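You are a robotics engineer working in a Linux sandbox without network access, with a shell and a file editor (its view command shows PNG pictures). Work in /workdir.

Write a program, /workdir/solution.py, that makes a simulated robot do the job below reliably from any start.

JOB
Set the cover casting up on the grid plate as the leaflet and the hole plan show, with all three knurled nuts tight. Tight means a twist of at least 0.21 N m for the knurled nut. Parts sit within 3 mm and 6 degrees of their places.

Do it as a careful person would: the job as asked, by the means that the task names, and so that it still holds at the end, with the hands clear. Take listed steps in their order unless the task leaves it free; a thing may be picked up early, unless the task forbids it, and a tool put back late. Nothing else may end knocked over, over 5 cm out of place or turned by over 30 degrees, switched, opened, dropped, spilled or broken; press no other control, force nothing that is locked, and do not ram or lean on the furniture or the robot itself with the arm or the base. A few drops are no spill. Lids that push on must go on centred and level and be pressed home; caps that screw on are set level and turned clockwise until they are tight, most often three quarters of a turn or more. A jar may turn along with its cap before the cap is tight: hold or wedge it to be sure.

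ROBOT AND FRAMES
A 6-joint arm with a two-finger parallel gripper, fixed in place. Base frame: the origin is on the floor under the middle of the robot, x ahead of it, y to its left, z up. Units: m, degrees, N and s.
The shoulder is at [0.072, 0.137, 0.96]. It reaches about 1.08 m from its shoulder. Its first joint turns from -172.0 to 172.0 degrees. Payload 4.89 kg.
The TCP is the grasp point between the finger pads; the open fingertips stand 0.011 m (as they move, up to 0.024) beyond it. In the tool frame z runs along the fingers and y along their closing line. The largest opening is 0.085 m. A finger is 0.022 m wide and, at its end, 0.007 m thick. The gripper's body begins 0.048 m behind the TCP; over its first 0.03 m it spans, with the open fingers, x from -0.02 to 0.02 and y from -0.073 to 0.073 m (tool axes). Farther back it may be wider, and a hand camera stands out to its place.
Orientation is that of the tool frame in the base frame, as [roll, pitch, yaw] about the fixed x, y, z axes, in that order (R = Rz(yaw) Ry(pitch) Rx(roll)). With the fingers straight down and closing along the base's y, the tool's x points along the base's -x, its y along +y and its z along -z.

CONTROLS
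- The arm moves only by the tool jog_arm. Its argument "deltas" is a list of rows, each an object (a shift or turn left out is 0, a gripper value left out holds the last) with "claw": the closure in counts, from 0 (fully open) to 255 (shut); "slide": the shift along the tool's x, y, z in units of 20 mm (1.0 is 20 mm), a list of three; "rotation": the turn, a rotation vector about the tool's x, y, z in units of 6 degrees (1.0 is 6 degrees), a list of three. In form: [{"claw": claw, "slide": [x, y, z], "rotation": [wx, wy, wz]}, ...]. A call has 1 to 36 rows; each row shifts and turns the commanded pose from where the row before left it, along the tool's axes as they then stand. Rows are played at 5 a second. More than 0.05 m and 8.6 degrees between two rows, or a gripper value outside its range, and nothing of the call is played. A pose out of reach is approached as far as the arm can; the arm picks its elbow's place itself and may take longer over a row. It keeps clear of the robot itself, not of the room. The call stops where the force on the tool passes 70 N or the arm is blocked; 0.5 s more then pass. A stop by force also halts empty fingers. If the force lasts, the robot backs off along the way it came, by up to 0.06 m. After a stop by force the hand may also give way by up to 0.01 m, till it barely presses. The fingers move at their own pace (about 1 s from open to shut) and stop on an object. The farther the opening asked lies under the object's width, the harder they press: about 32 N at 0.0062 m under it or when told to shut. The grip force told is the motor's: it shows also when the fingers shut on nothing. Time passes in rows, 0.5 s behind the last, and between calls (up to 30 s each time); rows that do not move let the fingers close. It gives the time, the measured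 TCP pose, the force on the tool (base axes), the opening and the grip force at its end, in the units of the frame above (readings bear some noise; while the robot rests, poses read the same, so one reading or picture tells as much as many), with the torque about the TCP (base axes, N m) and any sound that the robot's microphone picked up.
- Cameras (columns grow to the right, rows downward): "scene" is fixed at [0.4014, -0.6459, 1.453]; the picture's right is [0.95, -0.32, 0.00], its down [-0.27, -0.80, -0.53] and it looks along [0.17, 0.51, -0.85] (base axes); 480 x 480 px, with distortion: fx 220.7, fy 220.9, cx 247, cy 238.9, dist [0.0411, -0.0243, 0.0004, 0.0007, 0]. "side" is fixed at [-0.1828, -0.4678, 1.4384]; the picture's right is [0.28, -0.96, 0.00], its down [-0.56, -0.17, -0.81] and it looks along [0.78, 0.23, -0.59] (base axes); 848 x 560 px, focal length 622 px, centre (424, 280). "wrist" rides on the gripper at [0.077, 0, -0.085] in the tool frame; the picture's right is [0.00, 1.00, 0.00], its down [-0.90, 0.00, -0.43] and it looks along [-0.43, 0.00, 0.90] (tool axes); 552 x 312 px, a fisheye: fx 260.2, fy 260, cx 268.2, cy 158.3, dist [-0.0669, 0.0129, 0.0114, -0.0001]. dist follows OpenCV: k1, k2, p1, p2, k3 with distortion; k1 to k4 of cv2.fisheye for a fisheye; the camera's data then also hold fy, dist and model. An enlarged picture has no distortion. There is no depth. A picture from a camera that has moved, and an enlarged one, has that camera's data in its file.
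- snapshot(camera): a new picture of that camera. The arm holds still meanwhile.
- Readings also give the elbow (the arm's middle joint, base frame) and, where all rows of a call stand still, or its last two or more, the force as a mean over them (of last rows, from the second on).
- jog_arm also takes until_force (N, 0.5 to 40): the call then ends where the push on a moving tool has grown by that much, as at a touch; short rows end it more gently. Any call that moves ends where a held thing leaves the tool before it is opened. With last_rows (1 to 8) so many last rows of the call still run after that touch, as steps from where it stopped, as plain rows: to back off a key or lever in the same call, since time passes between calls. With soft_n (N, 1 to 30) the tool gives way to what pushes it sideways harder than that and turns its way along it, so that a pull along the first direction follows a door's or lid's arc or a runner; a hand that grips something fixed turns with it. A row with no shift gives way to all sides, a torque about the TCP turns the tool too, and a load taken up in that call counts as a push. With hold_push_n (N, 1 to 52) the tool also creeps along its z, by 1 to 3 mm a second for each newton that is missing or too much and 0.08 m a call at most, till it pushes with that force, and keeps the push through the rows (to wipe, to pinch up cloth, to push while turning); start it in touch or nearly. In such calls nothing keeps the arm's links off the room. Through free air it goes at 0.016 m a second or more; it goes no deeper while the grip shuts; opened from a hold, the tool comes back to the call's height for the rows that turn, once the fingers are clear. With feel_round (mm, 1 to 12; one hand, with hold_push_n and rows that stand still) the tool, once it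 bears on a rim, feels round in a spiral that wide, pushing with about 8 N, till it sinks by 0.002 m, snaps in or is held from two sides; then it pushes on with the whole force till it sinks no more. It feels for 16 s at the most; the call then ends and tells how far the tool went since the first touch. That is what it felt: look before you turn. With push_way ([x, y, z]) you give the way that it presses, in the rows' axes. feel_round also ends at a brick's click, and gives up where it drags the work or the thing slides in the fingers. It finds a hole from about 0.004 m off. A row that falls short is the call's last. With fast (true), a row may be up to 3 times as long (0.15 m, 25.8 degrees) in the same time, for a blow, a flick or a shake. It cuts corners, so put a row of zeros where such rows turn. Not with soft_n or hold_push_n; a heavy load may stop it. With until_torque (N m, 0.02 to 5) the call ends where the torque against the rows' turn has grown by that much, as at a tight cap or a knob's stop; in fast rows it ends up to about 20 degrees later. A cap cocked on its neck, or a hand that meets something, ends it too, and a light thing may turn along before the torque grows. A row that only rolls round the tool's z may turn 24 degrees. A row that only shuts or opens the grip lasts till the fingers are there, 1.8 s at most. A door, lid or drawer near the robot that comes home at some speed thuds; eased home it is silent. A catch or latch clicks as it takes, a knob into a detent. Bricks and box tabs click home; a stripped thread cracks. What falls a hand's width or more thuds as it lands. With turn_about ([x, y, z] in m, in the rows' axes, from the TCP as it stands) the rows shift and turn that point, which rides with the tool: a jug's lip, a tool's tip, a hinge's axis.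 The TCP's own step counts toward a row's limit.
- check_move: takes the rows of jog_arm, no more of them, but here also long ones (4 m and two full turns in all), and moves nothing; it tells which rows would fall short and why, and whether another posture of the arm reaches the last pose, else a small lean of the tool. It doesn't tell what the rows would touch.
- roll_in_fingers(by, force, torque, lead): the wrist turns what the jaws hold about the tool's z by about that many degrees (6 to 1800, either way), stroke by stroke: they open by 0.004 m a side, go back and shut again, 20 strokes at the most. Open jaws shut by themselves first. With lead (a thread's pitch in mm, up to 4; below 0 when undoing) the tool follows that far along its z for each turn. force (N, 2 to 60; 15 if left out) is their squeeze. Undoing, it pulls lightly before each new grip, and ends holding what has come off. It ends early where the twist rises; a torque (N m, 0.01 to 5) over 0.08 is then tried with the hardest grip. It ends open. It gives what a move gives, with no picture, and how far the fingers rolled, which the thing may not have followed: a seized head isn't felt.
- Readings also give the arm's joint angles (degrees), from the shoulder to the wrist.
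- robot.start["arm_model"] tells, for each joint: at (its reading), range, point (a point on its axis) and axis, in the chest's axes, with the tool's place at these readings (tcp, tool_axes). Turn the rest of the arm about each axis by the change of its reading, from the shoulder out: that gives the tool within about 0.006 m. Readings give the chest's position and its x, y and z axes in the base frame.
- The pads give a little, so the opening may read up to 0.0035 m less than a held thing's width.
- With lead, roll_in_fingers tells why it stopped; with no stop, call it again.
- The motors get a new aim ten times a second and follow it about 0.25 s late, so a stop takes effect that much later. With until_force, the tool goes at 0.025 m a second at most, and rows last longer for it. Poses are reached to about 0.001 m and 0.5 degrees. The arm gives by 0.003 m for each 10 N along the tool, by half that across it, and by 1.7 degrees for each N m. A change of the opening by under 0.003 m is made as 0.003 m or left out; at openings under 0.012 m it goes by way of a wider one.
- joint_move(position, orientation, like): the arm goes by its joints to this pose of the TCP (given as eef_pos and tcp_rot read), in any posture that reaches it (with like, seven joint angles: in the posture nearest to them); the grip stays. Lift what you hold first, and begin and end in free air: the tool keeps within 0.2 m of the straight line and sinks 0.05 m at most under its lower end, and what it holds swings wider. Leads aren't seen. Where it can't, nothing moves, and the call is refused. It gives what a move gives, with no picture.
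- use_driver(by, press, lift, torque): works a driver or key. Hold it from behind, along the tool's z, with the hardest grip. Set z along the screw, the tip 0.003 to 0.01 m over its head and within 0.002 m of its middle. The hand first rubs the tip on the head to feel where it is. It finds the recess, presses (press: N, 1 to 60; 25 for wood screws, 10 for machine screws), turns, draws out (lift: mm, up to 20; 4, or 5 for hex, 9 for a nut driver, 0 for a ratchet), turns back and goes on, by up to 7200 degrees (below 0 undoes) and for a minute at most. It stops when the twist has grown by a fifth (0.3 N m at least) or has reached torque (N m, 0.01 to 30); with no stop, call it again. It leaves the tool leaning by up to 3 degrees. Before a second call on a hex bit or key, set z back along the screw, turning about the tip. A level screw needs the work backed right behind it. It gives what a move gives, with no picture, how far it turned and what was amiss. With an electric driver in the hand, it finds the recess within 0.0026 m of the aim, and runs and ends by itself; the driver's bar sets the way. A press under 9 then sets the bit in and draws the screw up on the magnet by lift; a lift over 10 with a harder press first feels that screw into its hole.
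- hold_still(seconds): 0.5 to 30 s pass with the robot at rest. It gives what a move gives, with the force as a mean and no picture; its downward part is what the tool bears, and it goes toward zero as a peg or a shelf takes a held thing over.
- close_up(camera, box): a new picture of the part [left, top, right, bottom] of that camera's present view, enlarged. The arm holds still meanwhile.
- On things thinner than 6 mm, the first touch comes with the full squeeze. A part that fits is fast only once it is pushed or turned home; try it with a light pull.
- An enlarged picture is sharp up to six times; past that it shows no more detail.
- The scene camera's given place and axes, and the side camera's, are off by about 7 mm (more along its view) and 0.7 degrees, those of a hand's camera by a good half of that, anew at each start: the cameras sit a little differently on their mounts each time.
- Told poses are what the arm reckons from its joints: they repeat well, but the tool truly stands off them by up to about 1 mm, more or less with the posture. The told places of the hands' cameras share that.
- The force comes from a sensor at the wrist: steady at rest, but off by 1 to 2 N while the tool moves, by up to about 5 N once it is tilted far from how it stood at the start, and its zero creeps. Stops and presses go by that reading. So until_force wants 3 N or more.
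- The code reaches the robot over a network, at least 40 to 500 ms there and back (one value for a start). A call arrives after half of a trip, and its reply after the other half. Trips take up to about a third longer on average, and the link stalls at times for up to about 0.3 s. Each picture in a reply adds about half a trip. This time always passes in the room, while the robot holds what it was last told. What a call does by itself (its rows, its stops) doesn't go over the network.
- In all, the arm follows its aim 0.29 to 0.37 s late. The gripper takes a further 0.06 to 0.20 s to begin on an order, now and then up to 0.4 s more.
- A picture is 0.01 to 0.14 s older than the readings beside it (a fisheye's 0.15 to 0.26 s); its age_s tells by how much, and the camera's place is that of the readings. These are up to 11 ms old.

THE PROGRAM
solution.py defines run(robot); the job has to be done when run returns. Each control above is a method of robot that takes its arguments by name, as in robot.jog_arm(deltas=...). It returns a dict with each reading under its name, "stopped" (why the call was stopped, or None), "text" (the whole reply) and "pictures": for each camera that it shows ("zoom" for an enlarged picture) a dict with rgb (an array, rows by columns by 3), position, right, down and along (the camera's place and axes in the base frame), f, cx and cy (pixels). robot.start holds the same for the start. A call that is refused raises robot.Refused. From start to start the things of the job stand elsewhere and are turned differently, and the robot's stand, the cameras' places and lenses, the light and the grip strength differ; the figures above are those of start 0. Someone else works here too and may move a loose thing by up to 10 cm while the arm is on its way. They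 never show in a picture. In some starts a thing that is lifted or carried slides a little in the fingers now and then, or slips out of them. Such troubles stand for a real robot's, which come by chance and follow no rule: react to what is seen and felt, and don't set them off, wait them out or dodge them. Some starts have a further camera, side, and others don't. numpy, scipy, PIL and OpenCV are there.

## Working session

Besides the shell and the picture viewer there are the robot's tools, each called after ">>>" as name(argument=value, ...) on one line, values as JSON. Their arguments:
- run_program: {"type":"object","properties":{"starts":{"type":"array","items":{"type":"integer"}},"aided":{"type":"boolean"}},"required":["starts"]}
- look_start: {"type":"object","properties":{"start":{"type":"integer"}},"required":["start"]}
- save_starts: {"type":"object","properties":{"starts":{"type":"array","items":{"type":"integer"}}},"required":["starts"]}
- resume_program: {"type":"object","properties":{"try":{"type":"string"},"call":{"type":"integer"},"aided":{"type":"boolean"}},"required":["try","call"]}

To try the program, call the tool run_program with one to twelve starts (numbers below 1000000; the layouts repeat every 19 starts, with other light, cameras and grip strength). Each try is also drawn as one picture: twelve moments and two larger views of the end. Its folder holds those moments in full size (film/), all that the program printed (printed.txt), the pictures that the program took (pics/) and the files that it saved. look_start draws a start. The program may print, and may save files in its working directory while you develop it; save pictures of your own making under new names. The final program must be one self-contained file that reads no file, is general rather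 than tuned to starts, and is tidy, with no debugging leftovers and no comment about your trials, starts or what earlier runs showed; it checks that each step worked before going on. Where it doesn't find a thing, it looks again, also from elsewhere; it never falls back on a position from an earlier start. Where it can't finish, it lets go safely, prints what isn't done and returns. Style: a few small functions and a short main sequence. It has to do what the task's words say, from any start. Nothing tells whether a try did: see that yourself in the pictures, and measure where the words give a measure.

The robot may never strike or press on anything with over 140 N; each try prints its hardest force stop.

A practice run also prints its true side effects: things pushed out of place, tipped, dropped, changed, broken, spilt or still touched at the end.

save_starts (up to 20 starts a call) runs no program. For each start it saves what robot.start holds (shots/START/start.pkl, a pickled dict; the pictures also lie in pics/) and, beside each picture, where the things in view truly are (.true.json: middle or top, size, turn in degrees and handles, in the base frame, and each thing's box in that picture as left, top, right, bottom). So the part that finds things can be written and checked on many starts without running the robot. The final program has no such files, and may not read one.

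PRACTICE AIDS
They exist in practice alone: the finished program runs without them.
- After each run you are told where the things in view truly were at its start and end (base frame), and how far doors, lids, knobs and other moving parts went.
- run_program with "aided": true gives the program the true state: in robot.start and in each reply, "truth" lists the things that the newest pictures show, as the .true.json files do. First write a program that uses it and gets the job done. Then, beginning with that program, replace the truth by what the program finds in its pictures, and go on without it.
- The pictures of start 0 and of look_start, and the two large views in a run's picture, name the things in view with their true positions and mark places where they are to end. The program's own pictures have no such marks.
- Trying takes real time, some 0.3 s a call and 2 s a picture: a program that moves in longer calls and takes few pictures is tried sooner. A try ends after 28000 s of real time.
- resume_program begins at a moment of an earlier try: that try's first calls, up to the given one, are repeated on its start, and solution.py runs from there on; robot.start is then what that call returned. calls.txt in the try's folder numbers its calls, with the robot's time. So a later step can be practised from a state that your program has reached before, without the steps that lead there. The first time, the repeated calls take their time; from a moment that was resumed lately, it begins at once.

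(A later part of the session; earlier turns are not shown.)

```bash
cd /workdir/dev; cat p1_geometry.py p2_shapes.py p3_arm.py
```

```text
"""Sets the cover casting up on the grid plate, as the set-up sheet and the hole plan show.

Everything is found with the wrist camera, by fitting the parts' known shapes to its pictures.
Poses are 4x4 matrices in the base frame; lengths are in metres and angles in degrees.
"""
from contextlib import suppress
from dataclasses import dataclass, field
from functools import cache, cached_property
from itertools import product

import cv2
import numpy as np
from scipy.spatial import ConvexHull, cKDTree
from scipy.spatial.transform import Rotation

MM = 0.001
UP = np.array([0.0, 0.0, 1.0])


class Trouble(Exception):
    """A step did not work out."""


# ---------------------------------------------------------------- poses

def frame(rotation=np.eye(3), position=(0, 0, 0)):
    pose = np.eye(4)
    pose[:3, :3], pose[:3, 3] = rotation, position
    return pose


def shift(x=0.0, y=0.0, z=0.0):
    return frame(position=(x, y, z))


def turn(x=0.0, y=0.0, z=0.0):
    return frame(Rotation.from_rotvec([x, y, z], degrees=True).as_matrix())


def nudge(step):
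    """The pose of a small step: three shifts in mm and a rotation vector in degrees."""
    return frame(cv2.Rodrigues(np.radians(step[3:6]))[0], np.multiply(step[:3], MM))


def inverse(pose):
    return frame(pose[:3, :3].T, -pose[:3, :3].T @ pose[:3, 3])


def apply(pose, points):
    return np.asarray(points) @ pose[:3, :3].T + pose[:3, 3]


def raised(pose, height):
    return shift(z=height) @ pose


def unit(vectors):
    return vectors / (np.linalg.norm(vectors, axis=-1, keepdims=True) + 1e-12)


def rotation_vector(pose):
    return Rotation.from_matrix(pose[:3, :3]).as_rotvec(degrees=True)


def heading(vector):
    return np.degrees(np.arctan2(vector[1], vector[0]))


def angle(a, b):
    return np.degrees(np.arccos(np.clip(unit(np.asarray(a)) @ unit(np.asarray(b)), -1, 1)))


def wrapped(degrees):
    return (degrees + 180) % 360 - 180


def alike(a, b, distance, degrees):
    return np.linalg.norm((a - b)[:3, 3]) < distance and np.linalg.norm(rotation_vector(inverse(a) @ b)) < degrees


def fingers_down(yaw):
    """The tool pointing down, with its camera looking out along the given heading."""
    return turn(z=yaw) @ turn(y=180)


# ---------------------------------------------------------------- shapes (given in mm)

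def ring(radius, z, x=0, y=0):
    steps = np.radians(np.arange(0, 360, 10))
    return np.column_stack([x + radius * np.cos(steps), y + radius * np.sin(steps), np.full(36, z)]) * MM


def lathe(*profile, x=0, y=0):
    """A convex turned piece, from (height, radius) pairs."""
    return np.vstack([ring(radius, z, x, y) for z, radius in profile])


def block(xs, ys, zs):
    return np.array(list(product(xs, ys, zs))) * MM


@dataclass
class Shape:
    """What a thing looks like and the room it takes, as convex pieces."""
    colour: str
    pieces: list                                 # of that colour
    blinds: list = field(default_factory=list)   # of other looks, hiding some of the outline
    bulk: list = field(default_factory=list)     # only in the way
    holes: list = field(default_factory=list)    # rims of dark holes and of flat faces;
    rims: list = field(default_factory=list)     # each shows from the side on which it runs anticlockwise
    shiny: bool = False                          # its sides mirror the bench, so that only its top shows

    @cached_property
    def solids(self):
        return [piece for piece in self.pieces + self.blinds + self.bulk if np.ptp(piece, axis=0).min() > 0]

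    @cached_property
    def corners(self):
        return np.vstack(self.solids)

    @cached_property
    def middle(self):
        return (self.corners.min(0) + self.corners.max(0)) / 2

    @cached_property
    def radius(self):
        return np.linalg.norm(self.corners - self.middle, axis=1).max()

    @cached_property
    def core(self):
        """A box just inside the first piece."""
        return np.array([[self.solids[0].min(0) + MM, self.solids[0].max(0) - MM]])

    @cached_property
    def faces(self):
        return [ConvexHull(piece).equations for piece in self.solids]

    @cached_property
    def skin(self):
        """Points all over the surface, for clearance checks."""
        clouds = []
        for piece in self.solids:
            cell = np.clip(np.ptp(piece, axis=0).max() / 50, 2.5 * MM, 8 * MM)
            for a, b, c in piece[ConvexHull(piece).simplices]:
                shares = np.linspace(0, 1, int(np.linalg.norm([b - a, c - a, c - b], axis=1).max() / cell * 1.5) + 2)
                s, t = (grid.reshape(-1, 1) for grid in np.meshgrid(shares, shares))
                points = a + s * (1 - t) * (b - a) + s * t * (c - a)
                clouds.append((np.round(points / cell), points))
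        cells, points = (np.vstack(column) for column in zip(*clouds))
        outermost = np.argsort(-np.linalg.norm(points - self.middle, axis=1))
        return points[outermost][np.unique(cells[outermost], axis=0, return_index=True)[1]]


PITCH = 40
PLATE_HEIGHT = 22 * MM
STUDS = ("B1", "F1", "D4")
HOLES = [column + row for column in "ABCDEFG" for row in "12345" if column + row not in STUDS]


def grid_place(name):
    """Where a hole of the plan lies on the plate, in mm."""
    return dict(x=(ord(name[0]) - ord("D")) * PITCH, y=(int(name[1]) - 3) * PITCH)


def card(width):
    """A card that leans back over its foot."""
    face, foot = (np.vstack([block((-width / 2, width / 2), (y,), (z,)) for y, z in ((0, 0), end)])
                  for end in ((150, 260), (190, 0)))
    return Shape("pale", [np.vstack([face, face + [0, MM, 0]]), foot], bulk=[np.vstack([face, foot])])


def rounded_square(half, corner, *heights):
    centres = product((corner - half, half - corner), repeat=2)
    return np.vstack([ring(corner, z, x, y) for x, y in centres for z in heights])


SPIGOT = lathe((0, 4.6), (1.5, 5.5), (12, 5.5))
BALL = lathe(*[(45 - 8 * np.cos(a), 8 * np.sin(a)) for a in np.radians(np.arange(10, 180, 20))])
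RIB = np.vstack([block((19,), (-2, 2), (10, 25)), block((42,), (-2, 2), (10,))])
SHAPES = {
    "plate": Shape("pale", [], holes=[ring(6, 0, **grid_place(name)) for name in HOLES],
                   bulk=[block((-145, 145), (-105, 105), (-22, 0))]
                   + [block((145 * side, 166 * side), (-11, 11), (-22, -17)) for side in (-1, 1)]
                   + [lathe((-17, 5), (-14, 5), x=156 * side) for side in (-1, 1)]
                   + [lathe((0, 7.5), (6, 7.5), **grid_place(name)) for name in STUDS]
                   + [lathe((0, 4), (58, 4), **grid_place(name)) for name in STUDS]),
    "sheet": card(420),
    "plan": card(300),
    "rack": Shape("pale", [block((-80, 80), (-85, 85), (18,))], bulk=[block((-80, 80), (-85, 85), (0, 18))]),
    "holder": Shape("navy", [block((-70, 70), (-22, 22), (0, 3)), block((-68, 68), (-7, 7), (3, 12))]),
    "casting": Shape("pale", [rounded_square(53, 9, 10)],
                     bulk=[rounded_square(53, 9, 0, 10), lathe((10, 20), (32, 20))] + [apply(turn(z=yaw), RIB) for yaw in (45, 180, 270)],
                     holes=[ring(5.8, 10, -40, 40), ring(5.8, 10, 40, 0), ring(13, 32)]),
    "washer": Shape("pale", [lathe((0, 11.7), (7, 11.7))], rims=[ring(11.3, 7), ring(5.25, 7)], shiny=True),
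    "clamp": Shape("dark", [np.vstack([block((-51, 26), (-11, 11), (0, 12)), block((47,), (-11, 11), (0, 5))])],
                   holes=[ring(4.8, 12), ring(4.6, 12, x=-40), ring(4.8, 0)[::-1], ring(4.6, 0, x=-40)[::-1]]),
    "nut": Shape("brass", [lathe((0, 9), (5, 9)), lathe((5, 14.4), (18, 14.4))],
                 holes=[ring(4.3, 18)], rims=[ring(4.3, 0)[::-1], ring(9, 0)[::-1]]),
    "button": Shape("dark", [SPIGOT, lathe((12, 9.5), (12.5, 10), (31, 10), (32, 9))],
                    rims=[ring(9, 32), ring(4.6, 0)[::-1], ring(9.5, 12)[::-1]]),
    "dowel": Shape("brass", [SPIGOT, lathe((12, 8.5), (12.5, 9), (27.5, 9), (28, 8.5)), lathe((28, 5), (41, 5), (47, 2.3))]),
    "heel": Shape("blue", [SPIGOT, lathe((12, 8.5), (12.5, 9), (41.5, 9), (42, 8.5)), lathe((42, 3.5), (45.5, 3.5), (48, 2))]),
    "ball": Shape("red", [SPIGOT, lathe((12, 8.5), (12.5, 9), (26, 9), (29.5, 3.5)), lathe((29, 3.5), (38, 3.5))], blinds=[BALL]),
}


def tip_depth(opening):
    """How far the fingertips stand beyond the TCP."""
    return np.sqrt(0.057 ** 2 - (opening / 2 - 0.005) ** 2) - 0.0328


def hand_boxes(opening):
    """The hand as boxes [low corner, high corner] in the tool frame; the camera comes last."""
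    half, tip = opening / 2 / MM, tip_depth(opening) / MM
    finger = [((-11, half, tip - 38), (11, half + 7.5, tip)),
              ((-8, half, tip - 38), (8, half + 13.5, tip - 4)),
              ((-14, half, tip - 55), (14, half + 32, tip - 37)),
              ((-20, half * 0.6, -92), (20, max(half + 32, 66), tip - 50))]
    mirrored = [((x0, -y1, z0), (x1, -y0, z1)) for (x0, y0, z0), (x1, y1, z1) in finger]
    body = [((-20, -42, -92), (20, 42, -48)), ((-38, -38, -200), (38, 38, -88)),
            ((-57, -16, -122), (-30, 16, -78)), ((30, -14, -125), (99, 14, -78))]
    return np.array(finger + mirrored + body) * MM


# ---------------------------------------------------------------- the arm

PAUSE = [{"slide": [0, 0, 0]}] * 2


class Arm:
    """Straight moves to absolute poses, and what the arm can reach."""

    def __init__(self, robot):
        self.robot, self.reading = robot, robot.start
        model = robot.start["arm_model"]
        points = np.array(model["point"]) + robot.start["chest position"]
        across = np.array(model["axis"][1])
        self.shoulder = points[0]
        self.side_step = (points[5] - points[0]) @ across
        self.links = [np.linalg.norm(np.cross(points[b] - points[a], across)) for a, b in ((1, 3), (3, 4))]
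        self.wrist_link = np.linalg.norm(np.cross(points[6] - points[5], model["axis"][6]))
        self.hand_length = (np.array(model["tcp"]) - model["point"][5]) @ np.array(model["axis"][6])

    @property
    def pose(self):
        rotation = Rotation.from_euler("xyz", self.reading["tcp_rot"], degrees=True)
        return frame(rotation.as_matrix(), self.reading["eef_pos"])

    @property
    def opening(self):
        return self.reading["gripper_width"]

    @property
    def gripping(self):
        return self.reading["grip_force"] > 5 and self.opening > 3 * MM

    def grips(self, width):
        return self.gripping and -4.5 * MM < self.opening - width < 2 * MM

    def posture(self, pose):
        """The base and tool joint angles and the places of the wrist's joints; None out of reach."""
        outer = pose[:3, 3] - self.hand_length * pose[:3, 2]
        radius = np.linalg.norm((outer - self.shoulder)[:2])
        if radius < 2 * self.side_step:
            return None
        base = heading(outer - self.shoulder) - np.degrees(np.arcsin(self.side_step / radius))
        ahead, across = turn(z=base)[:3, :2].T
        link = np.cross(pose[:3, 2], across)
        if np.linalg.norm(link) < 0.4:
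            return None
        link = unit(link)
        inner = outer - self.wrist_link * link
        span = inner - self.shoulder - self.side_step * across
        roll = heading([-link @ pose[:3, 0], link @ pose[:3, 1]])
        if span @ ahead < 0.24 or np.linalg.norm(span) > sum(self.links) - 0.015:
            return None
        return base, roll, np.array([outer, inner, inner - self.side_step * across])

    def reaches(self, pose):
        posture = self.posture(pose)
        return posture is not None and abs(posture[1]) < 165

    def within_reach(self, pose):
        """The pose, drawn toward the arm's working range if it lies outside."""
        for _ in range(40):
            if self.posture(pose) is None:
                out = (pose[:3, 3] - self.shoulder)[:2]
                pose = shift(*unit(out) * np.sign(0.6 - np.linalg.norm(out)) * 0.01) @ pose
        return pose

    def lean_and_yaw(self, pose):
        """Splits a pose into its lean from upright and a yaw that the tool's joint can follow."""
        lean = unit(np.cross(-UP, pose[:3, 2])) * angle(-UP, pose[:3, 2])
        yaw = heading(-(turn(*-lean) @ pose)[:3, 0])
        bearing = heading(pose[:3, 3] - self.shoulder)
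        base, roll = (self.posture(pose) or (bearing - 12, wrapped(bearing - 12 - yaw)))[:2]
        return np.r_[lean, base - roll + wrapped(yaw - base + roll)]

    def path(self, poses, stride=0.045):
        """The poses, with as many between them as the rows of a move need."""
        path = [poses[0]]
        for start, goal in zip(poses, poses[1:]):
            way, a, b = (goal - start)[:3, 3], self.lean_and_yaw(start), self.lean_and_yaw(goal)
            swing = np.linalg.norm(b[:3] - a[:3]) + abs(b[3] - a[3])
            count = int(max(np.linalg.norm(way) / stride, swing / 8)) + 1
            for share in np.arange(1, count + 1) / count:
                mix = a + share * (b - a)
                path.append(shift(*start[:3, 3] + share * way) @ turn(*mix[:3]) @ fingers_down(mix[3]))
        return path

    def rows(self, poses, stride):
        path = self.path([self.pose, *poses], stride)
        steps = [inverse(a) @ b for a, b in zip(path, path[1:])]
        return [{"slide": (step[:3, 3] / 0.02).tolist(), "rotation": (rotation_vector(step) / 6).tolist()} for step in steps]

    def jog(self, rows, **options):
        """Plays the rows, and tells why they were stopped, if they were."""
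        for first in range(0, len(rows), 36):
            self.reading = self.robot.jog_arm(deltas=rows[first:first + 36], **options)
            if self.reading["stopped"]:
                return self.reading["stopped"]
        return None

    def move(self, *poses, stride=0.045, opening=None):
        """Moves through free air by way of the poses, and comes to rest at the last."""
        rows = self.rows(poses, stride) + PAUSE
        if opening is not None:
            rows[0]["claw"] = claw_counts(opening)
        stopped = self.jog(rows)
        if stopped or not alike(self.pose, poses[-1], 0.015, 4):
            raise Trouble(stopped or "a move fell short")

    def feel_to(self, pose, force, stride=1.5 * MM):
        """Moves slowly toward the pose; tells whether a touch ended the move."""
        return self.jog(self.rows([pose], stride) + PAUSE, until_force=force) is not None

    def roll(self, degrees, **options):
        """Turns what the fingers are round by up to that much; gives how far it went and why it stopped."""
        rolled, stopped = 0, ""
        while not stopped and rolled < abs(degrees) - 30:
            self.reading = self.robot.roll_in_fingers(by=float(np.sign(degrees) * min(abs(degrees) - rolled, 1800)), **options)
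            rolled, stopped = rolled + max(abs(self.reading["fingers rolled"]), 90), self.reading["stopped"] or ""
        return rolled, stopped

    def set_opening(self, opening):
        self.jog([{"claw": claw_counts(opening)}])


def claw_counts(opening):
    return int(np.interp(opening, [0, 0.0103, 0.0423, 0.0644, 0.085], [255, 224, 128, 64, 0]))
```

```bash
cd /workdir/dev; cat p4_view.py p5_fit.py p6_plate.py
```

```text
# ---------------------------------------------------------------- pictures

class View:
    """An undistorted picture of the wrist camera, with the place it was taken from."""

    def __init__(self, picture, eye):
        self.raw, self.eye, self.f = picture["rgb"], eye, picture["f"]
        self.centre = np.array([picture["cx"], picture["cy"]]) - 0.5
        self.told = camera_pose(picture)
        self.hand, self.opening = self.told @ inverse(eye.mount), eye.arm.opening

    @property
    def pose(self):
        return self.told @ self.eye.correction

    def project(self, points, pose=None):
        pose = self.pose if pose is None else pose
        local = (points - pose[:3, 3]) @ pose[:3, :3]
        return self.f * local[..., :2] / np.maximum(local[..., 2:], 0.01) + self.centre

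    def at_height(self, pixels, height):
        """Where the rays of the pixels meet a level plane."""
        flat = (np.asarray(pixels, float) - self.centre) / self.f
        rays = np.concatenate([flat, np.ones_like(flat[..., :1])], -1) @ self.pose[:3, :3].T
        return self.pose[:3, 3] + rays * (height - self.pose[2, 3]) / np.minimum(rays[..., 2:], -0.02)

    def pixel_size(self, point):
        return max((point - self.pose[:3, 3]) @ self.pose[:3, 2], 0.05) / self.f

    def has_near(self, point, radius):
        """Whether the picture may show anything within that radius of the point."""
        half = np.array(self.raw.shape[1::-1]) / 2
        return (abs(self.project(point) - half) < half + radius / self.pixel_size(point)).all()

    def shows(self, points, against_hand=False):
        """Which points are in the picture, not hidden, and (if so asked) not seen against the hand."""
        pixels = self.project(points)
        shown = ((pixels > 3) & (pixels < np.array(self.raw.shape[1::-1]) - 4)).all(-1)
        hand = self.hand, hand_boxes(self.opening)[:-1], np.inf if against_hand else 0.98
        for pose, boxes, share in [hand] + [(thing.pose, thing.shape.core, 1) for thing in self.eye.screens]:
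            origin = (self.pose[:3, 3] - pose[:3, 3]) @ pose[:3, :3]
            cuts = (boxes - origin) / ((points - self.pose[:3, 3]) @ pose[:3, :3] + 1e-9)[:, None, None]
            enter, leave = cuts.min(-2).max(-1), cuts.max(-2).min(-1)
            shown &= ~((enter < leave) & (enter > 0) & (enter < share)).any(-1)
        return shown

    def cover(self, pieces, margin=1):
        """A mask of the pixels that these convex pieces take."""
        mask = np.zeros(self.raw.shape[:2], np.uint8)
        for piece in pieces:
            cv2.fillConvexPoly(mask, cv2.convexHull(np.round(self.project(piece)).astype(np.int32)), 1)
        return cv2.dilate(mask, np.ones((2 * margin + 1,) * 2, np.uint8)).astype(np.float32)

    @cached_property
    def clear(self):
        """1 where the picture shows the room, 0 where it shows the hand."""
        boxes = hand_boxes(self.opening)[:9]
        return 1 - self.cover([apply(self.hand, list(product(*box.T))) for box in boxes], 3)

    @cached_property
    def rgb(self):
        return cv2.GaussianBlur(self.raw.astype(np.float32), None, 0.7) * self.eye.balance

    @cached_property
    def grey(self):
        return self.rgb.mean(2)

    @cached_property
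    def colours(self):
        """For each colour of the job's things, how much each pixel looks like it (0 to 1)."""
        red, green, blue = np.log(self.rgb + 10).transpose(2, 0, 1)
        warm, gold, cold = red - green, green - blue, blue - red
        neutral = ramp(abs(cold), 0.27, 0.13) * ramp(abs(gold - warm), 0.25, 0.15)
        wood = ramp(abs(cold + 0.36), 0.2, 0.13) * ramp(abs(gold - warm), 0.18, 0.1) * ramp(self.grey, 35, 50)
        plenty = (wood > 0.5).mean() > 0.08
        level = np.median(self.grey[wood > 0.5]) if plenty else 0.5 * np.percentile(self.grey, 80)
        bright = ramp(self.grey / level, 0.95, 1.25)
        black = ramp(self.grey / level, 0.5, 0.3) * ramp(abs(gold - warm), 0.25, 0.15) * ramp(cold, 0.27, 0.13)
        return {"wood": wood, "pale": neutral * bright, "dark": np.maximum(neutral * (1 - bright), black),
                "brass": ramp(gold - warm, 0.1, 0.26) * ramp(-cold, 0.05, 0.2), "red": ramp(warm - gold, 0.2, 0.5),
                "blue": ramp(cold, -0.05, 0.25) * ramp(-warm, 0.0, 0.14),
                "navy": ramp(cold, 0.05, 0.25) * ramp(-warm, 0.25, 0.15)}


def ramp(values, none, full):
    return np.clip((values - none) / (full - none), 0, 1)


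def camera_pose(picture):
    axes = np.column_stack([picture["right"], picture["down"], picture["along"]])
    return frame(Rotation.from_matrix(axes).as_matrix(), picture["position"])


def sample(image, pixels, outside=0.0):
    """The image's values at an array of pixel places."""
    flat = np.clip(pixels, -9, 9999).reshape(-1, 2).astype(np.float32)
    padded = np.concatenate([flat, np.zeros((-len(flat) % 512, 2), np.float32)]).reshape(-1, 512, 2)
    values = cv2.remap(image, padded, None, cv2.INTER_LINEAR, borderValue=(outside,) * 4)
    return values.reshape(-1, *image.shape[2:])[:len(flat)].reshape(pixels.shape[:-1] + image.shape[2:])


class Eye:
    """The wrist camera: how it sits on the hand, and enlarged pictures of places in the room."""

    def __init__(self, arm):
        self.arm, self.lens = arm, arm.robot.start["pictures"]["wrist"]
        self.mount = inverse(arm.pose) @ camera_pose(self.lens)
        self.correction = np.eye(4)
        self.balance = np.ones(3, np.float32)
        self.screens = []   # known things that hide others

    def shoot(self, point, radius):
        """A picture of about that radius round the point."""
        local = apply(inverse(self.arm.pose @ self.mount), point)
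        off_axis = np.radians(angle(local, UP))
        spread = off_axis * (1 + self.lens["dist"][0] * off_axis ** 2)
        middle = self.lens["f"] * spread * unit(local[:2]) + [self.lens["cx"], self.lens["cy"]]
        half = self.lens["f"] * np.arctan(radius / np.linalg.norm(local)) * 0.95
        size = np.array(self.lens["rgb"].shape[1::-1])
        low, high = np.clip(middle - half, 0, size - 40), np.clip(middle + half, 40, size)
        reply = self.arm.robot.close_up(camera="wrist", box=[int(edge) for edge in (*low, *high)])
        return View(reply["pictures"]["zoom"], self)

    def aimed(self, point, distance, attitude):
        """The tool pose of that attitude which has the point on the camera's axis."""
        seen = apply(attitude @ self.mount, [0, 0, distance]) - attitude[:3, 3]
        return frame(attitude[:3, :3], point - seen)


# ---------------------------------------------------------------- fitting shapes to pictures

SIDE, HOLE, FACE = range(3)   # the sorts of edge


def rim(points, view, spacing):
    """Evenly spread points of a convex piece's outline, their outward normals in the picture, and its polygon."""
    pixels = view.project(points)
    order = cv2.convexHull(pixels.astype(np.float32), returnPoints=False).ravel()
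    order = np.append(order, order[0])
    sides = np.diff(pixels[order], axis=0)
    walked = np.append(0, np.cumsum(np.linalg.norm(sides, axis=1)))
    stops = np.linspace(0, walked[-1], int(np.clip(walked[-1] / spacing, 12, 150)), endpoint=False) + 1e-6
    normals = unit(sides)[:, ::-1] * [1, -1]
    spread = np.column_stack([np.interp(stops, walked, axis) for axis in points[order].T])
    side = np.clip(np.searchsorted(walked, stops) - 1, 0, len(sides) - 1)
    return spread, normals[side], (normals, (normals * pixels[order[:-1]]).sum(1))


def outline(shape, pose, view, spacing=1.5 * MM):
    """The edges of a shape: points, their normals in the picture, and their sorts."""
    size = view.pixel_size(apply(pose, shape.middle))
    spacing = max(spacing / size, 2)
    pieces = [apply(pose, piece) for piece in shape.pieces + shape.blinds]
    if shape.shiny:
        pieces = [piece[piece[:, 2] > piece[:, 2].max() - 0.4 * np.ptp(piece[:, 2])] for piece in pieces]
    solids = [rim(piece, view, spacing) for piece in pieces]
    found = [(np.zeros((0, 3)), np.zeros((0, 2)), np.zeros(0, int))]
    for (points, normals, _), sort in zip(solids, [SIDE] * len(shape.pieces) + [FACE] * len(shape.blinds)):
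        probes = view.project(points) + normals * (0.5 + 0.5 * MM / size)
        free = np.ones(len(points), bool)
        for _, _, polygon in solids:
            free &= (probes @ polygon[0].T > polygon[1]).any(1)
        found.append((points[free], normals[free], np.full(free.sum(), sort)))
    for circle, sort in zip(shape.holes + shape.rims, [HOLE] * len(shape.holes) + [FACE] * len(shape.rims)):
        if angle(np.sign(circle[1, 1] - circle[0, 1]) * pose[:3, 2], view.pose[:3, 3] - pose[:3, 3]) < 70:
            points, normals, _ = rim(apply(pose, circle), view, spacing)
            found.append((points, -normals, np.full(len(points), sort)))
    return [np.concatenate(column) for column in zip(*found)]


@dataclass
class Edges:
    """Points of a shape (in its own frame) and the picture's edges that were found for them."""
    view: View
    points: np.ndarray
    normals: np.ndarray
    pixels: np.ndarray
    sorts: np.ndarray
    pixel_size: float
    sought: int

    def misses(self, pose, camera=None, swell=np.zeros(3)):
        """How far off the edges are, in units of their noise, if each sort is seen swollen by so many mm."""
        gaps = self.view.project(apply(pose, self.points), camera) - self.pixels
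        return ((gaps * self.normals).sum(1) * self.pixel_size / MM + swell[self.sorts]) / (0.35 * self.pixel_size / MM + 0.1)


def find_edges(shape, pose, view, search):
    """Looks across the outline for the step from the shape's colour to something else."""
    points, normals, sorts = outline(shape, pose, view)
    shown = view.shows(points, against_hand=shape.colour == "dark")
    points, normals, sorts = points[shown], normals[shown], sorts[shown, None]
    size = view.pixel_size(apply(pose, shape.middle))
    reach, gap = int(search / size + 2.5), int(max(1.1 * MM / size, 2))
    pixels = view.project(points)
    if len(points) == 0:
        return Edges(view, points, normals, pixels, sorts[:, 0], size, 0)
    lines = pixels[:, None] + np.arange(-reach - gap, reach + gap + 1)[:, None] * normals[:, None]
    rgb, like = sample(view.rgb, lines), sample(view.colours[shape.colour], lines)
    step = (rgb[:, :-2] - rgb[:, 2:])[:, gap - 1:gap + 2 * reach]
    into_hole = np.maximum(step.mean(2), 0) * np.sqrt(3)
    plausible = {"pale": 0.4, "dark": 0.4 * (step.mean(2) < 0)}.get(shape.colour, 0)
    trust = np.clip(2 * (like[:, :-2 * gap] - like[:, 2 * gap:]), plausible * like[:, :-2 * gap], 1)
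    strength = np.where(sorts == HOLE, into_hole, np.linalg.norm(step, axis=2) * np.where(sorts == SIDE, trust, 1))
    strength *= np.exp(-0.5 * (np.arange(-reach, reach + 1) / reach) ** 2)
    best = strength[:, 1:-1].argmax(1) + 1
    before, peak, after = (strength[np.arange(len(best)), best + k] for k in (-1, 0, 1))
    good = (peak > 5) & (peak >= before) & (peak >= after)
    offset = best - reach + 0.5 * (after - before) / np.maximum(2 * peak - before - after, 1e-6)
    return Edges(view, apply(inverse(pose), points[good]), normals[good], (pixels + offset[:, None] * normals)[good],
                 sorts[good, 0], size, len(points))


def robust_step(misses, step, slack, spread, worth=40):
    """The step that explains the edges best, with outliers set aside and slack as its prior."""
    for _ in range(4):
        errors = misses(step)
        slopes = np.column_stack([(misses(step + 0.01 * axis) - errors) / 0.01 for axis in np.eye(len(step))])
        weights = min(1, worth / max(len(errors), 1)) / (1 + (errors / spread) ** 2)
        normal = slopes.T @ (slopes * weights[:, None]) + np.diag(1 / slack ** 2)
        step = step - np.linalg.solve(normal, slopes.T @ (errors * weights) + step / slack ** 2)
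    return step


def fit(shape, pose, views, slack, search=4 * MM, axes=np.eye(4)):
    """Refines a pose; slack is how far it may be off (mm, degrees) along and about the given axes,
    and, if it goes on, by how much the three sorts of edge may be seen swollen.

    Returns the pose and the share of its outline that the pictures bear out.
    """
    views = [view for view in views if view.has_near(apply(pose, shape.middle), shape.radius)] or views[:1]
    pivot = frame(axes[:3, :3], apply(pose, shape.middle))
    rest = inverse(pivot) @ pose
    step, slack = np.zeros(len(slack)), np.array(slack, float)
    for reach, spread in ((search, 8), (search * 0.7, 5), (search * 0.4, 3), (1 * MM, 1.5), (0.7 * MM, 1.5)):
        edges = [find_edges(shape, pivot @ nudge(step) @ rest, view, reach) for view in views]

        def misses(trial):
            moved = pivot @ nudge(trial) @ rest
            return np.concatenate([edge.misses(moved, swell=np.append(trial[6:], [0, 0, 0])) for edge in edges])

        step = robust_step(misses, step, slack, spread)
    return pivot @ nudge(step) @ rest, (abs(misses(step)) < 3).sum() / max(sum(edge.sought for edge in edges), 20)


def match(shape, pose, views, images, cell, span):
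    """Slides a shape over a level grid of places; gives the best likeness (0 to 1) and its pose."""
    steps = np.arange(-span, span + 1) * cell
    offsets = np.array([(x, y, 0) for x in steps for y in steps])
    contrast, seen, full = np.zeros(len(offsets)), np.zeros(len(offsets)), 1
    for view, like in zip(views, images):
        if not view.has_near(apply(pose, shape.middle), shape.radius + span * cell):
            continue
        points, normals, sorts = outline(shape, pose, view, spacing=shape.radius / 6)
        points, normals = points[sorts == SIDE], normals[sorts == SIDE] * cell / view.pixel_size(apply(pose, shape.middle))
        if len(points) == 0 or not view.shows(np.vstack([points + corner for corner in offsets[[0, span, -1]]])).any():
            continue
        pixels = view.project(points + offsets[:, None])
        clear = sample(view.clear, pixels)
        for depth in (0.75, 2):
            contrast += (clear * (sample(like, pixels - depth * normals) - sample(like, pixels + depth * normals))).sum(1) / 2
        seen, full = seen + clear.sum(1), max(full, len(points))
    scores = contrast / np.maximum(seen, 0.7 * full)
    return scores.max(), shift(*offsets[scores.argmax()]) @ pose


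# ---------------------------------------------------------------- the plate, and the camera's seat on the hand

USUAL_BENCH = 0.74


def level_grid(centre, cell, columns, rows):
    """A grid of points in the xy plane of a pose."""
    xs, ys = (np.arange(-count, count + 1) * cell for count in (columns, rows))
    return apply(centre, np.stack(np.broadcast_arrays(xs[None], ys[:, None], 0.0), -1))


def dark_spots(view, height):
    """The places of hole-sized dark spots on a level plane."""
    plane = level_grid(shift(*view.at_height(view.centre, height)), 2 * MM, 300, 300)
    flat = sample(view.grey, view.project(plane))
    around = cv2.medianBlur(np.minimum(flat, 255).astype(np.uint8), 13) + np.float32(8)
    darkness = 1 - cv2.GaussianBlur(flat, None, 1.2) / around
    return plane[(darkness == cv2.dilate(darkness, np.ones((9, 9)))) & (darkness > 0.25) & (around > 70)]


def plate_in(view):
    """The rough pose of the grid plate, or of the plate turned about, if the view shows its holes."""
    spots = dark_spots(view, USUAL_BENCH + PLATE_HEIGHT)
    tree, pattern = cKDTree(spots), np.array([hole.mean(0) for hole in SHAPES["plate"].holes])
    best, most = None, 22
    for a, b in tree.query_pairs(2.3 * PITCH * MM):
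        for way in (spots[b] - spots[a], spots[a] - spots[b]):
            scale = np.linalg.norm(way) / (2 * PITCH * MM)
            if scale < 0.85:
                continue
            middle, origin = (spots[a] + spots[b]) / 2, view.pose[:3, 3]
            gaps, _ = tree.query(apply(shift(*middle) @ turn(z=heading(way)), pattern * scale))
            count = np.exp(-(gaps / 0.008) ** 2).sum()
            if count > most:
                best, most = shift(*origin + (middle - origin) / scale) @ turn(z=heading(way)), count
    return best


def plate_fitted(view):
    """The pose of the plate from one close view; the studs tell which way round it lies."""
    rough = plate_in(view)
    if rough is None:
        return None
    fits = [fit(SHAPES["plate"], rough @ turn(z=half), [view], (5, 5, 10, 0.5, 0.5, 3), 5 * MM) for half in (0, 180)]
    pose, quality = max(fits, key=lambda result: result[1])
    return pose if quality > 0.6 else None


def find_plate(arm, eye):
    """Looks round from above until the plate is seen, then from close by."""
    base = arm.posture(arm.pose)[0]
    for radius, bearing in product((0.5, 0.65), sorted([base, -80, -45, -10, 25, 60], key=lambda b: abs(b - base))):
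        pose = shift(*arm.shoulder[:2]) @ turn(z=bearing) @ shift(radius, arm.side_step, USUAL_BENCH + 0.38) @ fingers_down(0)
        arm.move(pose)
        rough = plate_in(eye.shoot(apply(pose @ eye.mount, [0, 0, 0.5]), 0.45))
        if rough is not None:
            ahead = rough[:3, 1] * np.sign(rough[:3, 1] @ (rough[:3, 3] - arm.shoulder))
            arm.move(arm.within_reach(eye.aimed(rough[:3, 3], 0.33, fingers_down(heading(ahead)))))
            plate = plate_fitted(eye.shoot(rough[:3, 3], 0.18))
            if plate is not None:
                return plate
    raise Trouble("the grid plate was not found")


def solve_mount(eye, plate, views):
    """Finds the camera's true seat and the plate's pose from views of its holes."""
    step, slack = np.zeros(12), np.array([9, 9, 9, 0.1, 0.1, 3] + [4, 4, 4, 0.5, 0.5, 0.5])
    plate = shift(*plate[:3, 3]) @ turn(z=heading(plate[:3, 0]))
    own = [fit(SHAPES["plate"], plate, [view], (9, 9, 9, 0.5, 0.5, 1), 6 * MM)[0] for view in views]
    edges = [find_edges(SHAPES["plate"], pose, view, 1 * MM) for pose, view in zip(own, views)]

    def misses(trial):
        return np.concatenate([edge.misses(plate @ nudge(trial), edge.view.told @ nudge(trial[6:])) for edge in edges])

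    for spread in (30, 5, 2):
        step = robust_step(misses, step, slack, spread, worth=2000)
    if np.median(abs(misses(step))) > 1.5:
        raise Trouble("the views of the plate do not agree")
    eye.correction = nudge(step[6:])
    return plate @ nudge(step)


def set_white(eye, view, plate):
    """Takes the bare plate for grey."""
    colours = sample(view.raw.astype(np.float32), view.project(level_grid(plate, 5 * MM, 26, 18))).reshape(-1, 3)
    colours = colours[(colours.min(1) > 90) & (colours.max(1) < 248)]
    if len(colours) > 50:
        eye.balance = np.median(colours.mean(1, keepdims=True) / colours, axis=0)
```

```bash
cd /workdir/dev; cat p7_bench.py
```

```text
# ---------------------------------------------------------------- what stands on the bench

FURNITURE = {"sheet": 1, "plan": 1, "rack": 1, "holder": 1}
PARTS = {"casting": 1, "washer": 3, "clamp": 3, "nut": 3, "heel": 3, "dowel": 2, "ball": 1, "button": 3}
COUNTS = {**FURNITURE, **PARTS}
SEARCHES = (*FURNITURE, "casting", "washer", "clamp", "nut dowel", "heel", "ball", "button")
CARDS = ("sheet", "plan")
PEGS = ("button", "dowel", "heel", "ball")
ROUND = PEGS + ("washer", "nut")
BROAD = ("plate", "rack", "casting", "clamp")

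# The ways up in which a part may rest. Tipped, a round part lies on its side and a clamp stands on its heel.
UPRIGHT, TIPPED, ON_HEAD, ON_LEFT, ON_RIGHT = range(5)
STANCES = [np.eye(4), turn(y=-90), turn(y=180), turn(x=-90), turn(x=90)]


def stance_of(kind, pose):
    x, y, z = pose[2, :3]
    up = (np.hypot(x, y), 0, z) if kind in ROUND else (x, y, z)
    return np.argmax([attitude[2, :3] @ up for attitude in STANCES])


def righted(kind, stance):
    """The stance into which a part has to be turned next, or None if it can be set in its place from this one."""
    if stance == UPRIGHT or (stance == TIPPED and kind in PEGS):
        return None
    return UPRIGHT if stance == TIPPED else TIPPED


@dataclass(eq=False)
class Thing:
    kind: str
    pose: np.ndarray
    loose: bool = False

    @property
    def shape(self):
        return SHAPES[self.kind]

    @property
    def middle(self):
        return apply(self.pose, self.shape.middle)

    @property
    def stance(self):
        return stance_of(self.kind, self.pose)

    @property
    def upset(self):
        return righted(self.kind, self.stance) is not None

    @property
    def solids(self):
        return [apply(self.pose, piece) for piece in self.shape.solids]

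    @property
    def skin(self):
        return apply(self.pose, self.shape.skin)

    def depth_of(self, points):
        """How deep the deepest of the points lies inside this thing; below 0 if all are outside."""
        local = apply(inverse(self.pose), points[np.linalg.norm(points - self.middle, axis=1) < self.shape.radius])
        return max(-(local @ faces[:, :3].T + faces[:, 3]).max(1).min(initial=1) for faces in self.shape.faces)


def rest_attitudes(kind):
    """The ways in which a thing may lie on a level face, as far as they differ in outline."""
    if kind in ROUND:
        on_head = [STANCES[ON_HEAD]] * (kind in ("button", "nut"))
        return [STANCES[UPRIGHT], *on_head] + [turn(z=yaw) @ STANCES[TIPPED] for yaw in range(0, 360, 20)]
    yaws = range(-40, 41, 5) if kind in CARDS else range(0, 90 if kind == "casting" else 180, 10)
    stances = (UPRIGHT, ON_LEFT, TIPPED) if kind == "clamp" else (UPRIGHT,)
    return [turn(z=yaw) @ STANCES[stance] for stance, yaw in product(stances, yaws)]


def resting(kind, attitude, point, floor):
    """The pose of a thing of that attitude that rests on that floor with its middle over the point."""
    shape = SHAPES[kind]
    lowest = apply(attitude, shape.corners)[:, 2].min()
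    return shift(*(point - apply(attitude, shape.middle))[:2], floor - lowest) @ attitude


def has_room(thing, others):
    return all(other.depth_of(thing.skin) < 3 * MM for other in others)


def propped(kind, pose, others):
    """The pose of a long part with one end raised as far as the things under it require."""
    shape = SHAPES[kind]
    hinge = np.cross(pose[:3, np.ptp(shape.corners, axis=0).argmax()], UP)
    middle, floor = apply(pose, shape.middle), apply(pose, shape.corners)[:, 2].min()
    inclines = sorted(range(-40, 41, 5), key=abs) if kind in PEGS + ("clamp",) and hinge @ hinge > 0.5 else []
    poses = (resting(kind, turn(*hinge * incline) @ pose, middle, floor) for incline in inclines)
    return next((pose for pose in poses if has_room(Thing(kind, pose), others)), pose)


def refit(kind, pose, views):
    """Fits a resting thing to the views, leaving it only the freedom that it has."""
    if kind in CARDS:
        return fit(SHAPES[kind], pose, views, (20, 20, 0.1, 0.1, 0.1, 5), 12 * MM)
    if (kind in ROUND and stance_of(kind, pose) == TIPPED) or angle(abs(pose[2, :3]), abs(pose[2, :3]).round()) > 3:
        return fit(SHAPES[kind], pose, views, (5, 5, 1.5 if len(views) > 1 else 0.3, 3, 3, 10))
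    return fit(SHAPES[kind], pose, views, (5, 5, 0.3, 0.1, 0.1, 0.1 if kind in ROUND else 8))


def fit_held(kind, pose, view, pitches):
    """Fits a part in the fingers: as it was thought to sit, unless it is seen much better slid down or pitched."""
    shape, pads = SHAPES[kind], view.hand @ shift(z=0.01)
    slack = (1.2, 1, 1, 0.5, 1.2, 0.1 if kind in ROUND else 1, 0.3, 0.3, 0.6)
    guesses = [pose] + [raised(pose, -drop * MM) for drop in (3, 6, 9)]
    guesses += [pads @ turn(y=pitch) @ inverse(pads) @ pose for pitch in pitches]
    fits = [fit(shape, guess, [view], slack, axes=view.hand) for guess in guesses]
    moves = [(apply(found, shape.middle) - apply(guess, shape.middle)) @ view.hand[:3, [0, 2]] / MM
             for guess, (found, _) in zip(guesses, fits)]
    merits = [quality - 0.02 * move @ move - 0.08 * (guess is not pose) for guess, (_, quality), move in zip(guesses, fits, moves)]
    return fits[np.argmax(merits)]


def right_way_round(kind, pose, views, may_be_over):
    """Fits a thing that was matched by its outline; the holes and the nose tell which way round it lies."""
    middle = shift(*SHAPES[kind].middle)
    ways = {"casting": UP * [[90], [180], [270]], "clamp": 180 * np.eye(3)}.get(kind, [])
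    doubt = {ON_HEAD: 0.03 if may_be_over else 1} if kind == "clamp" else {}
    poses = [pose] + [pose @ middle @ turn(*way) @ inverse(middle) for way in ways]
    fits = [refit(kind, pose, views) for pose in poses if pose[2, 0] > -0.8]
    return max(fits, key=lambda result: result[1] - doubt.get(stance_of(kind, result[0]), 0))


class Bench:
    """The things that have been found, and the search for the others."""

    def __init__(self, plate, eye):
        self.plate, self.height, self.eye = plate, plate[2, 3] - PLATE_HEIGHT, eye
        self.things = [Thing("plate", plate)]
        self.failures = []   # tool poses at which something went wrong
        self.lost = None     # the kind of part that may have fallen
        self.top = self.grid = None

    def note_screens(self):
        self.eye.screens = [thing for thing in self.things if not thing.loose and thing.kind in BROAD]

    def supports(self, point):
        """The heights of the faces that may carry a thing at this point."""
        skin = np.vstack([thing.skin for thing in self.things if not thing.loose and thing.kind not in CARDS])
        tops = skin[np.linalg.norm((skin - point)[:, :2], axis=1) < 6 * MM, 2]
        return {self.height, tops.max(initial=self.height)}

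    def besides(self, thing):
        return [other for other in self.things if other is not thing]

    def unexplained(self, view, colour):
        """How much each pixel has that colour, though no known thing accounts for it."""
        known = [thing for thing in self.things if thing.shape.colour == colour or thing.kind in CARDS]
        return view.colours[colour] * (1 - view.cover([solid for thing in known for solid in thing.solids]))

    def mosaic(self, views, images, height):
        """The images laid over each other on a plane at that height over the bench, and its points."""
        grid = level_grid(raised(self.plate, height - PLATE_HEIGHT), 2 * MM, 320, 150)
        total, seen = 0, 0
        for view, image in zip(views, images):
            pixels = view.project(grid)
            total, seen = total + sample(image * view.clear, pixels), seen + sample(view.clear, pixels)
        return total / np.maximum(seen, 1), grid

    def find_top(self, views):
        """Marks the bench's top, as far as the views show its wood."""
        wood, self.grid = self.mosaic(views, [view.colours["wood"] for view in views], 0)
        points = cv2.findNonZero(cv2.erode(np.uint8(wood > 0.6), np.ones((9, 9))))
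        self.top = cv2.fillConvexPoly(np.zeros(wood.shape, np.uint8), cv2.convexHull(points), 1)

    def seeds(self, kind, views, images):
        """Places on the bench where the images show a patch that may be such a thing."""
        if kind in CARDS:
            return apply(self.plate, [(x, 0.28, 0) for x in (-0.3, -0.1, 0.1, 0.3)])
        likeness, grid = self.mosaic(views, images, 15 * MM)
        width = np.ptp(SHAPES[kind].corners, axis=0)[:2].min() / (2 * MM)
        likeness = cv2.GaussianBlur(likeness, None, width / 3.5) * self.top
        window = np.ones((int(SHAPES[kind].radius / (3 * MM)) | 1,) * 2)
        peaks = (likeness == cv2.dilate(likeness, window)) & (likeness > 0.2)
        return grid[peaks][np.argsort(-likeness[peaks])[:12]]

    def candidates(self, kind, seed, views, images):
        """The likeliest ways in which such a thing may lie near the seed, each with the quality of its fit."""
        shape = SHAPES[kind]
        cell = np.clip(shape.radius / 18, 2 * MM, 10 * MM)
        span = {"sheet": 10, "plan": 10, "clamp": 14, "holder": 14}.get(kind, 5)
        floors = self.supports(seed) if kind in PARTS else [self.height]
        matches = [match(shape, resting(kind, self.plate @ attitude, seed, floor), views, images, cell, span)
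                   for attitude, floor in product(rest_attitudes(kind), floors)]
        matches.sort(key=lambda result: -result[0])
        likely = [pose for score, pose in matches if score > max(0.2, 0.5 * matches[0][0])]
        likely = [pose for stance in range(len(STANCES)) for pose in [p for p in likely if stance_of(kind, p) == stance][:2]]
        others = [thing for thing in self.things if thing.kind != kind]
        fits = [right_way_round(kind, propped(kind, pose, others), views, kind == self.lost and len(views) > 1) for pose in likely]
        return [(Thing(kind, pose, kind in PARTS), quality) for pose, quality in fits]

    def missing(self, kinds):
        return [kind for kind in kinds if sum(thing.kind == kind for thing in self.things) < COUNTS[kind]]

    def merit(self, thing, quality, views, images):
        """How likely a candidate is, by its fit and by the colour that it would account for."""
        if thing.kind not in CARDS and not has_room(thing, self.things):
            return 0
        likeness, _ = match(thing.shape, thing.pose, views, images, np.clip(thing.shape.radius / 25, 1.5 * MM, 10 * MM), 0)
        return quality * likeness * (0.85 if thing.upset else 1)

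    def find(self, kinds, views):
        """Adds the missing things of some kinds of one colour, the likeliest first."""
        found = None
        while self.missing(kinds):
            images = [self.unexplained(view, SHAPES[kinds[0]].colour) for view in views]
            found = found or [pair for kind in self.missing(kinds) for seed in self.seeds(kind, views, images)
                              for pair in self.candidates(kind, seed, views, images)]
            merits = [self.merit(*pair, views, images) if pair[0].kind in self.missing(kinds) else 0 for pair in found]
            if max(merits, default=0) < 0.15:
                return
            self.things.append(found[np.argmax(merits)][0])

    def take_stock(self, views, lost=None):
        """Finds the loose parts anew, and any fixed thing that is still unknown."""
        self.things, self.lost = [thing for thing in self.things if not thing.loose], lost
        self.find_top(views)
        for kinds in SEARCHES:
            self.note_screens()
            self.find(kinds.split(), views)

    def recognise(self, thing, view):
        """Fits a thing anew to a close view; tells whether it lies as was thought. Fails if it is not there."""
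        pose, quality = refit(thing.kind, thing.pose, [view])
        rivals = self.candidates(thing.kind, thing.middle, [view], [view.colours[thing.shape.colour]])
        rivals = [(rival.pose, merit) for rival, merit in rivals if merit > quality + 0.1 and has_room(rival, self.besides(thing))]
        pose, quality = max(rivals + [(pose, quality)], key=lambda result: result[1])
        if quality < 0.45:
            raise Trouble(f"the {thing.kind} is not where it was")
        thing.pose, thought = pose, thing.pose
        return not rivals and alike(pose, thought, 6 * MM, 10)

    def loose(self, kind=None):
        return [thing for thing in self.things if thing.loose and kind in (None, thing.kind)]

    def open_spots(self, thing, stance):
        """Poses of that stance for a thing on the roomiest parts of the bench."""
        inland = cv2.distanceTransform(np.pad(self.top, 1), cv2.DIST_L2, 5)[1:-1:5, 1:-1:5].ravel() * 2 * MM
        points = self.grid[::5, ::5].reshape(-1, 3)
        others = np.vstack([other.skin for other in self.besides(thing)])
        room = np.minimum(cKDTree(others[:, :2]).query(points[:, :2])[0], inland - 0.01)
        worth = np.minimum(room, thing.shape.radius + 0.04) - 0.03 * np.linalg.norm(points - self.plate[:3, 3], axis=1)
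        for _ in range(4):
            best = worth.argmax()
            if room[best] > thing.shape.radius + 0.005:
                for yaw in [0] if thing.kind in ROUND and stance != TIPPED else (90, 270, 60, 120, 240, 300, 180, 0, 30, 150, 210, 330):
                    yield resting(thing.kind, self.plate @ turn(z=yaw) @ STANCES[stance], points[best], self.height)
            worth[np.linalg.norm(points - points[best], axis=1) < 0.1] = -1

    def plate_seen(self, view):
        """The plate's pose as this view has it, from the holes that nothing hides."""
        hidden = view.cover([solid for thing in self.things[1:] for solid in thing.solids], 3)
        holes = [hole for hole in SHAPES["plate"].holes if not sample(hidden, view.project(apply(self.plate, hole))).any()]
        return fit(Shape("pale", [], bulk=SHAPES["plate"].bulk, holes=holes), self.plate, [view], (2, 2, 0.2, 0.02, 0.02, 0.1), 3 * MM)
```

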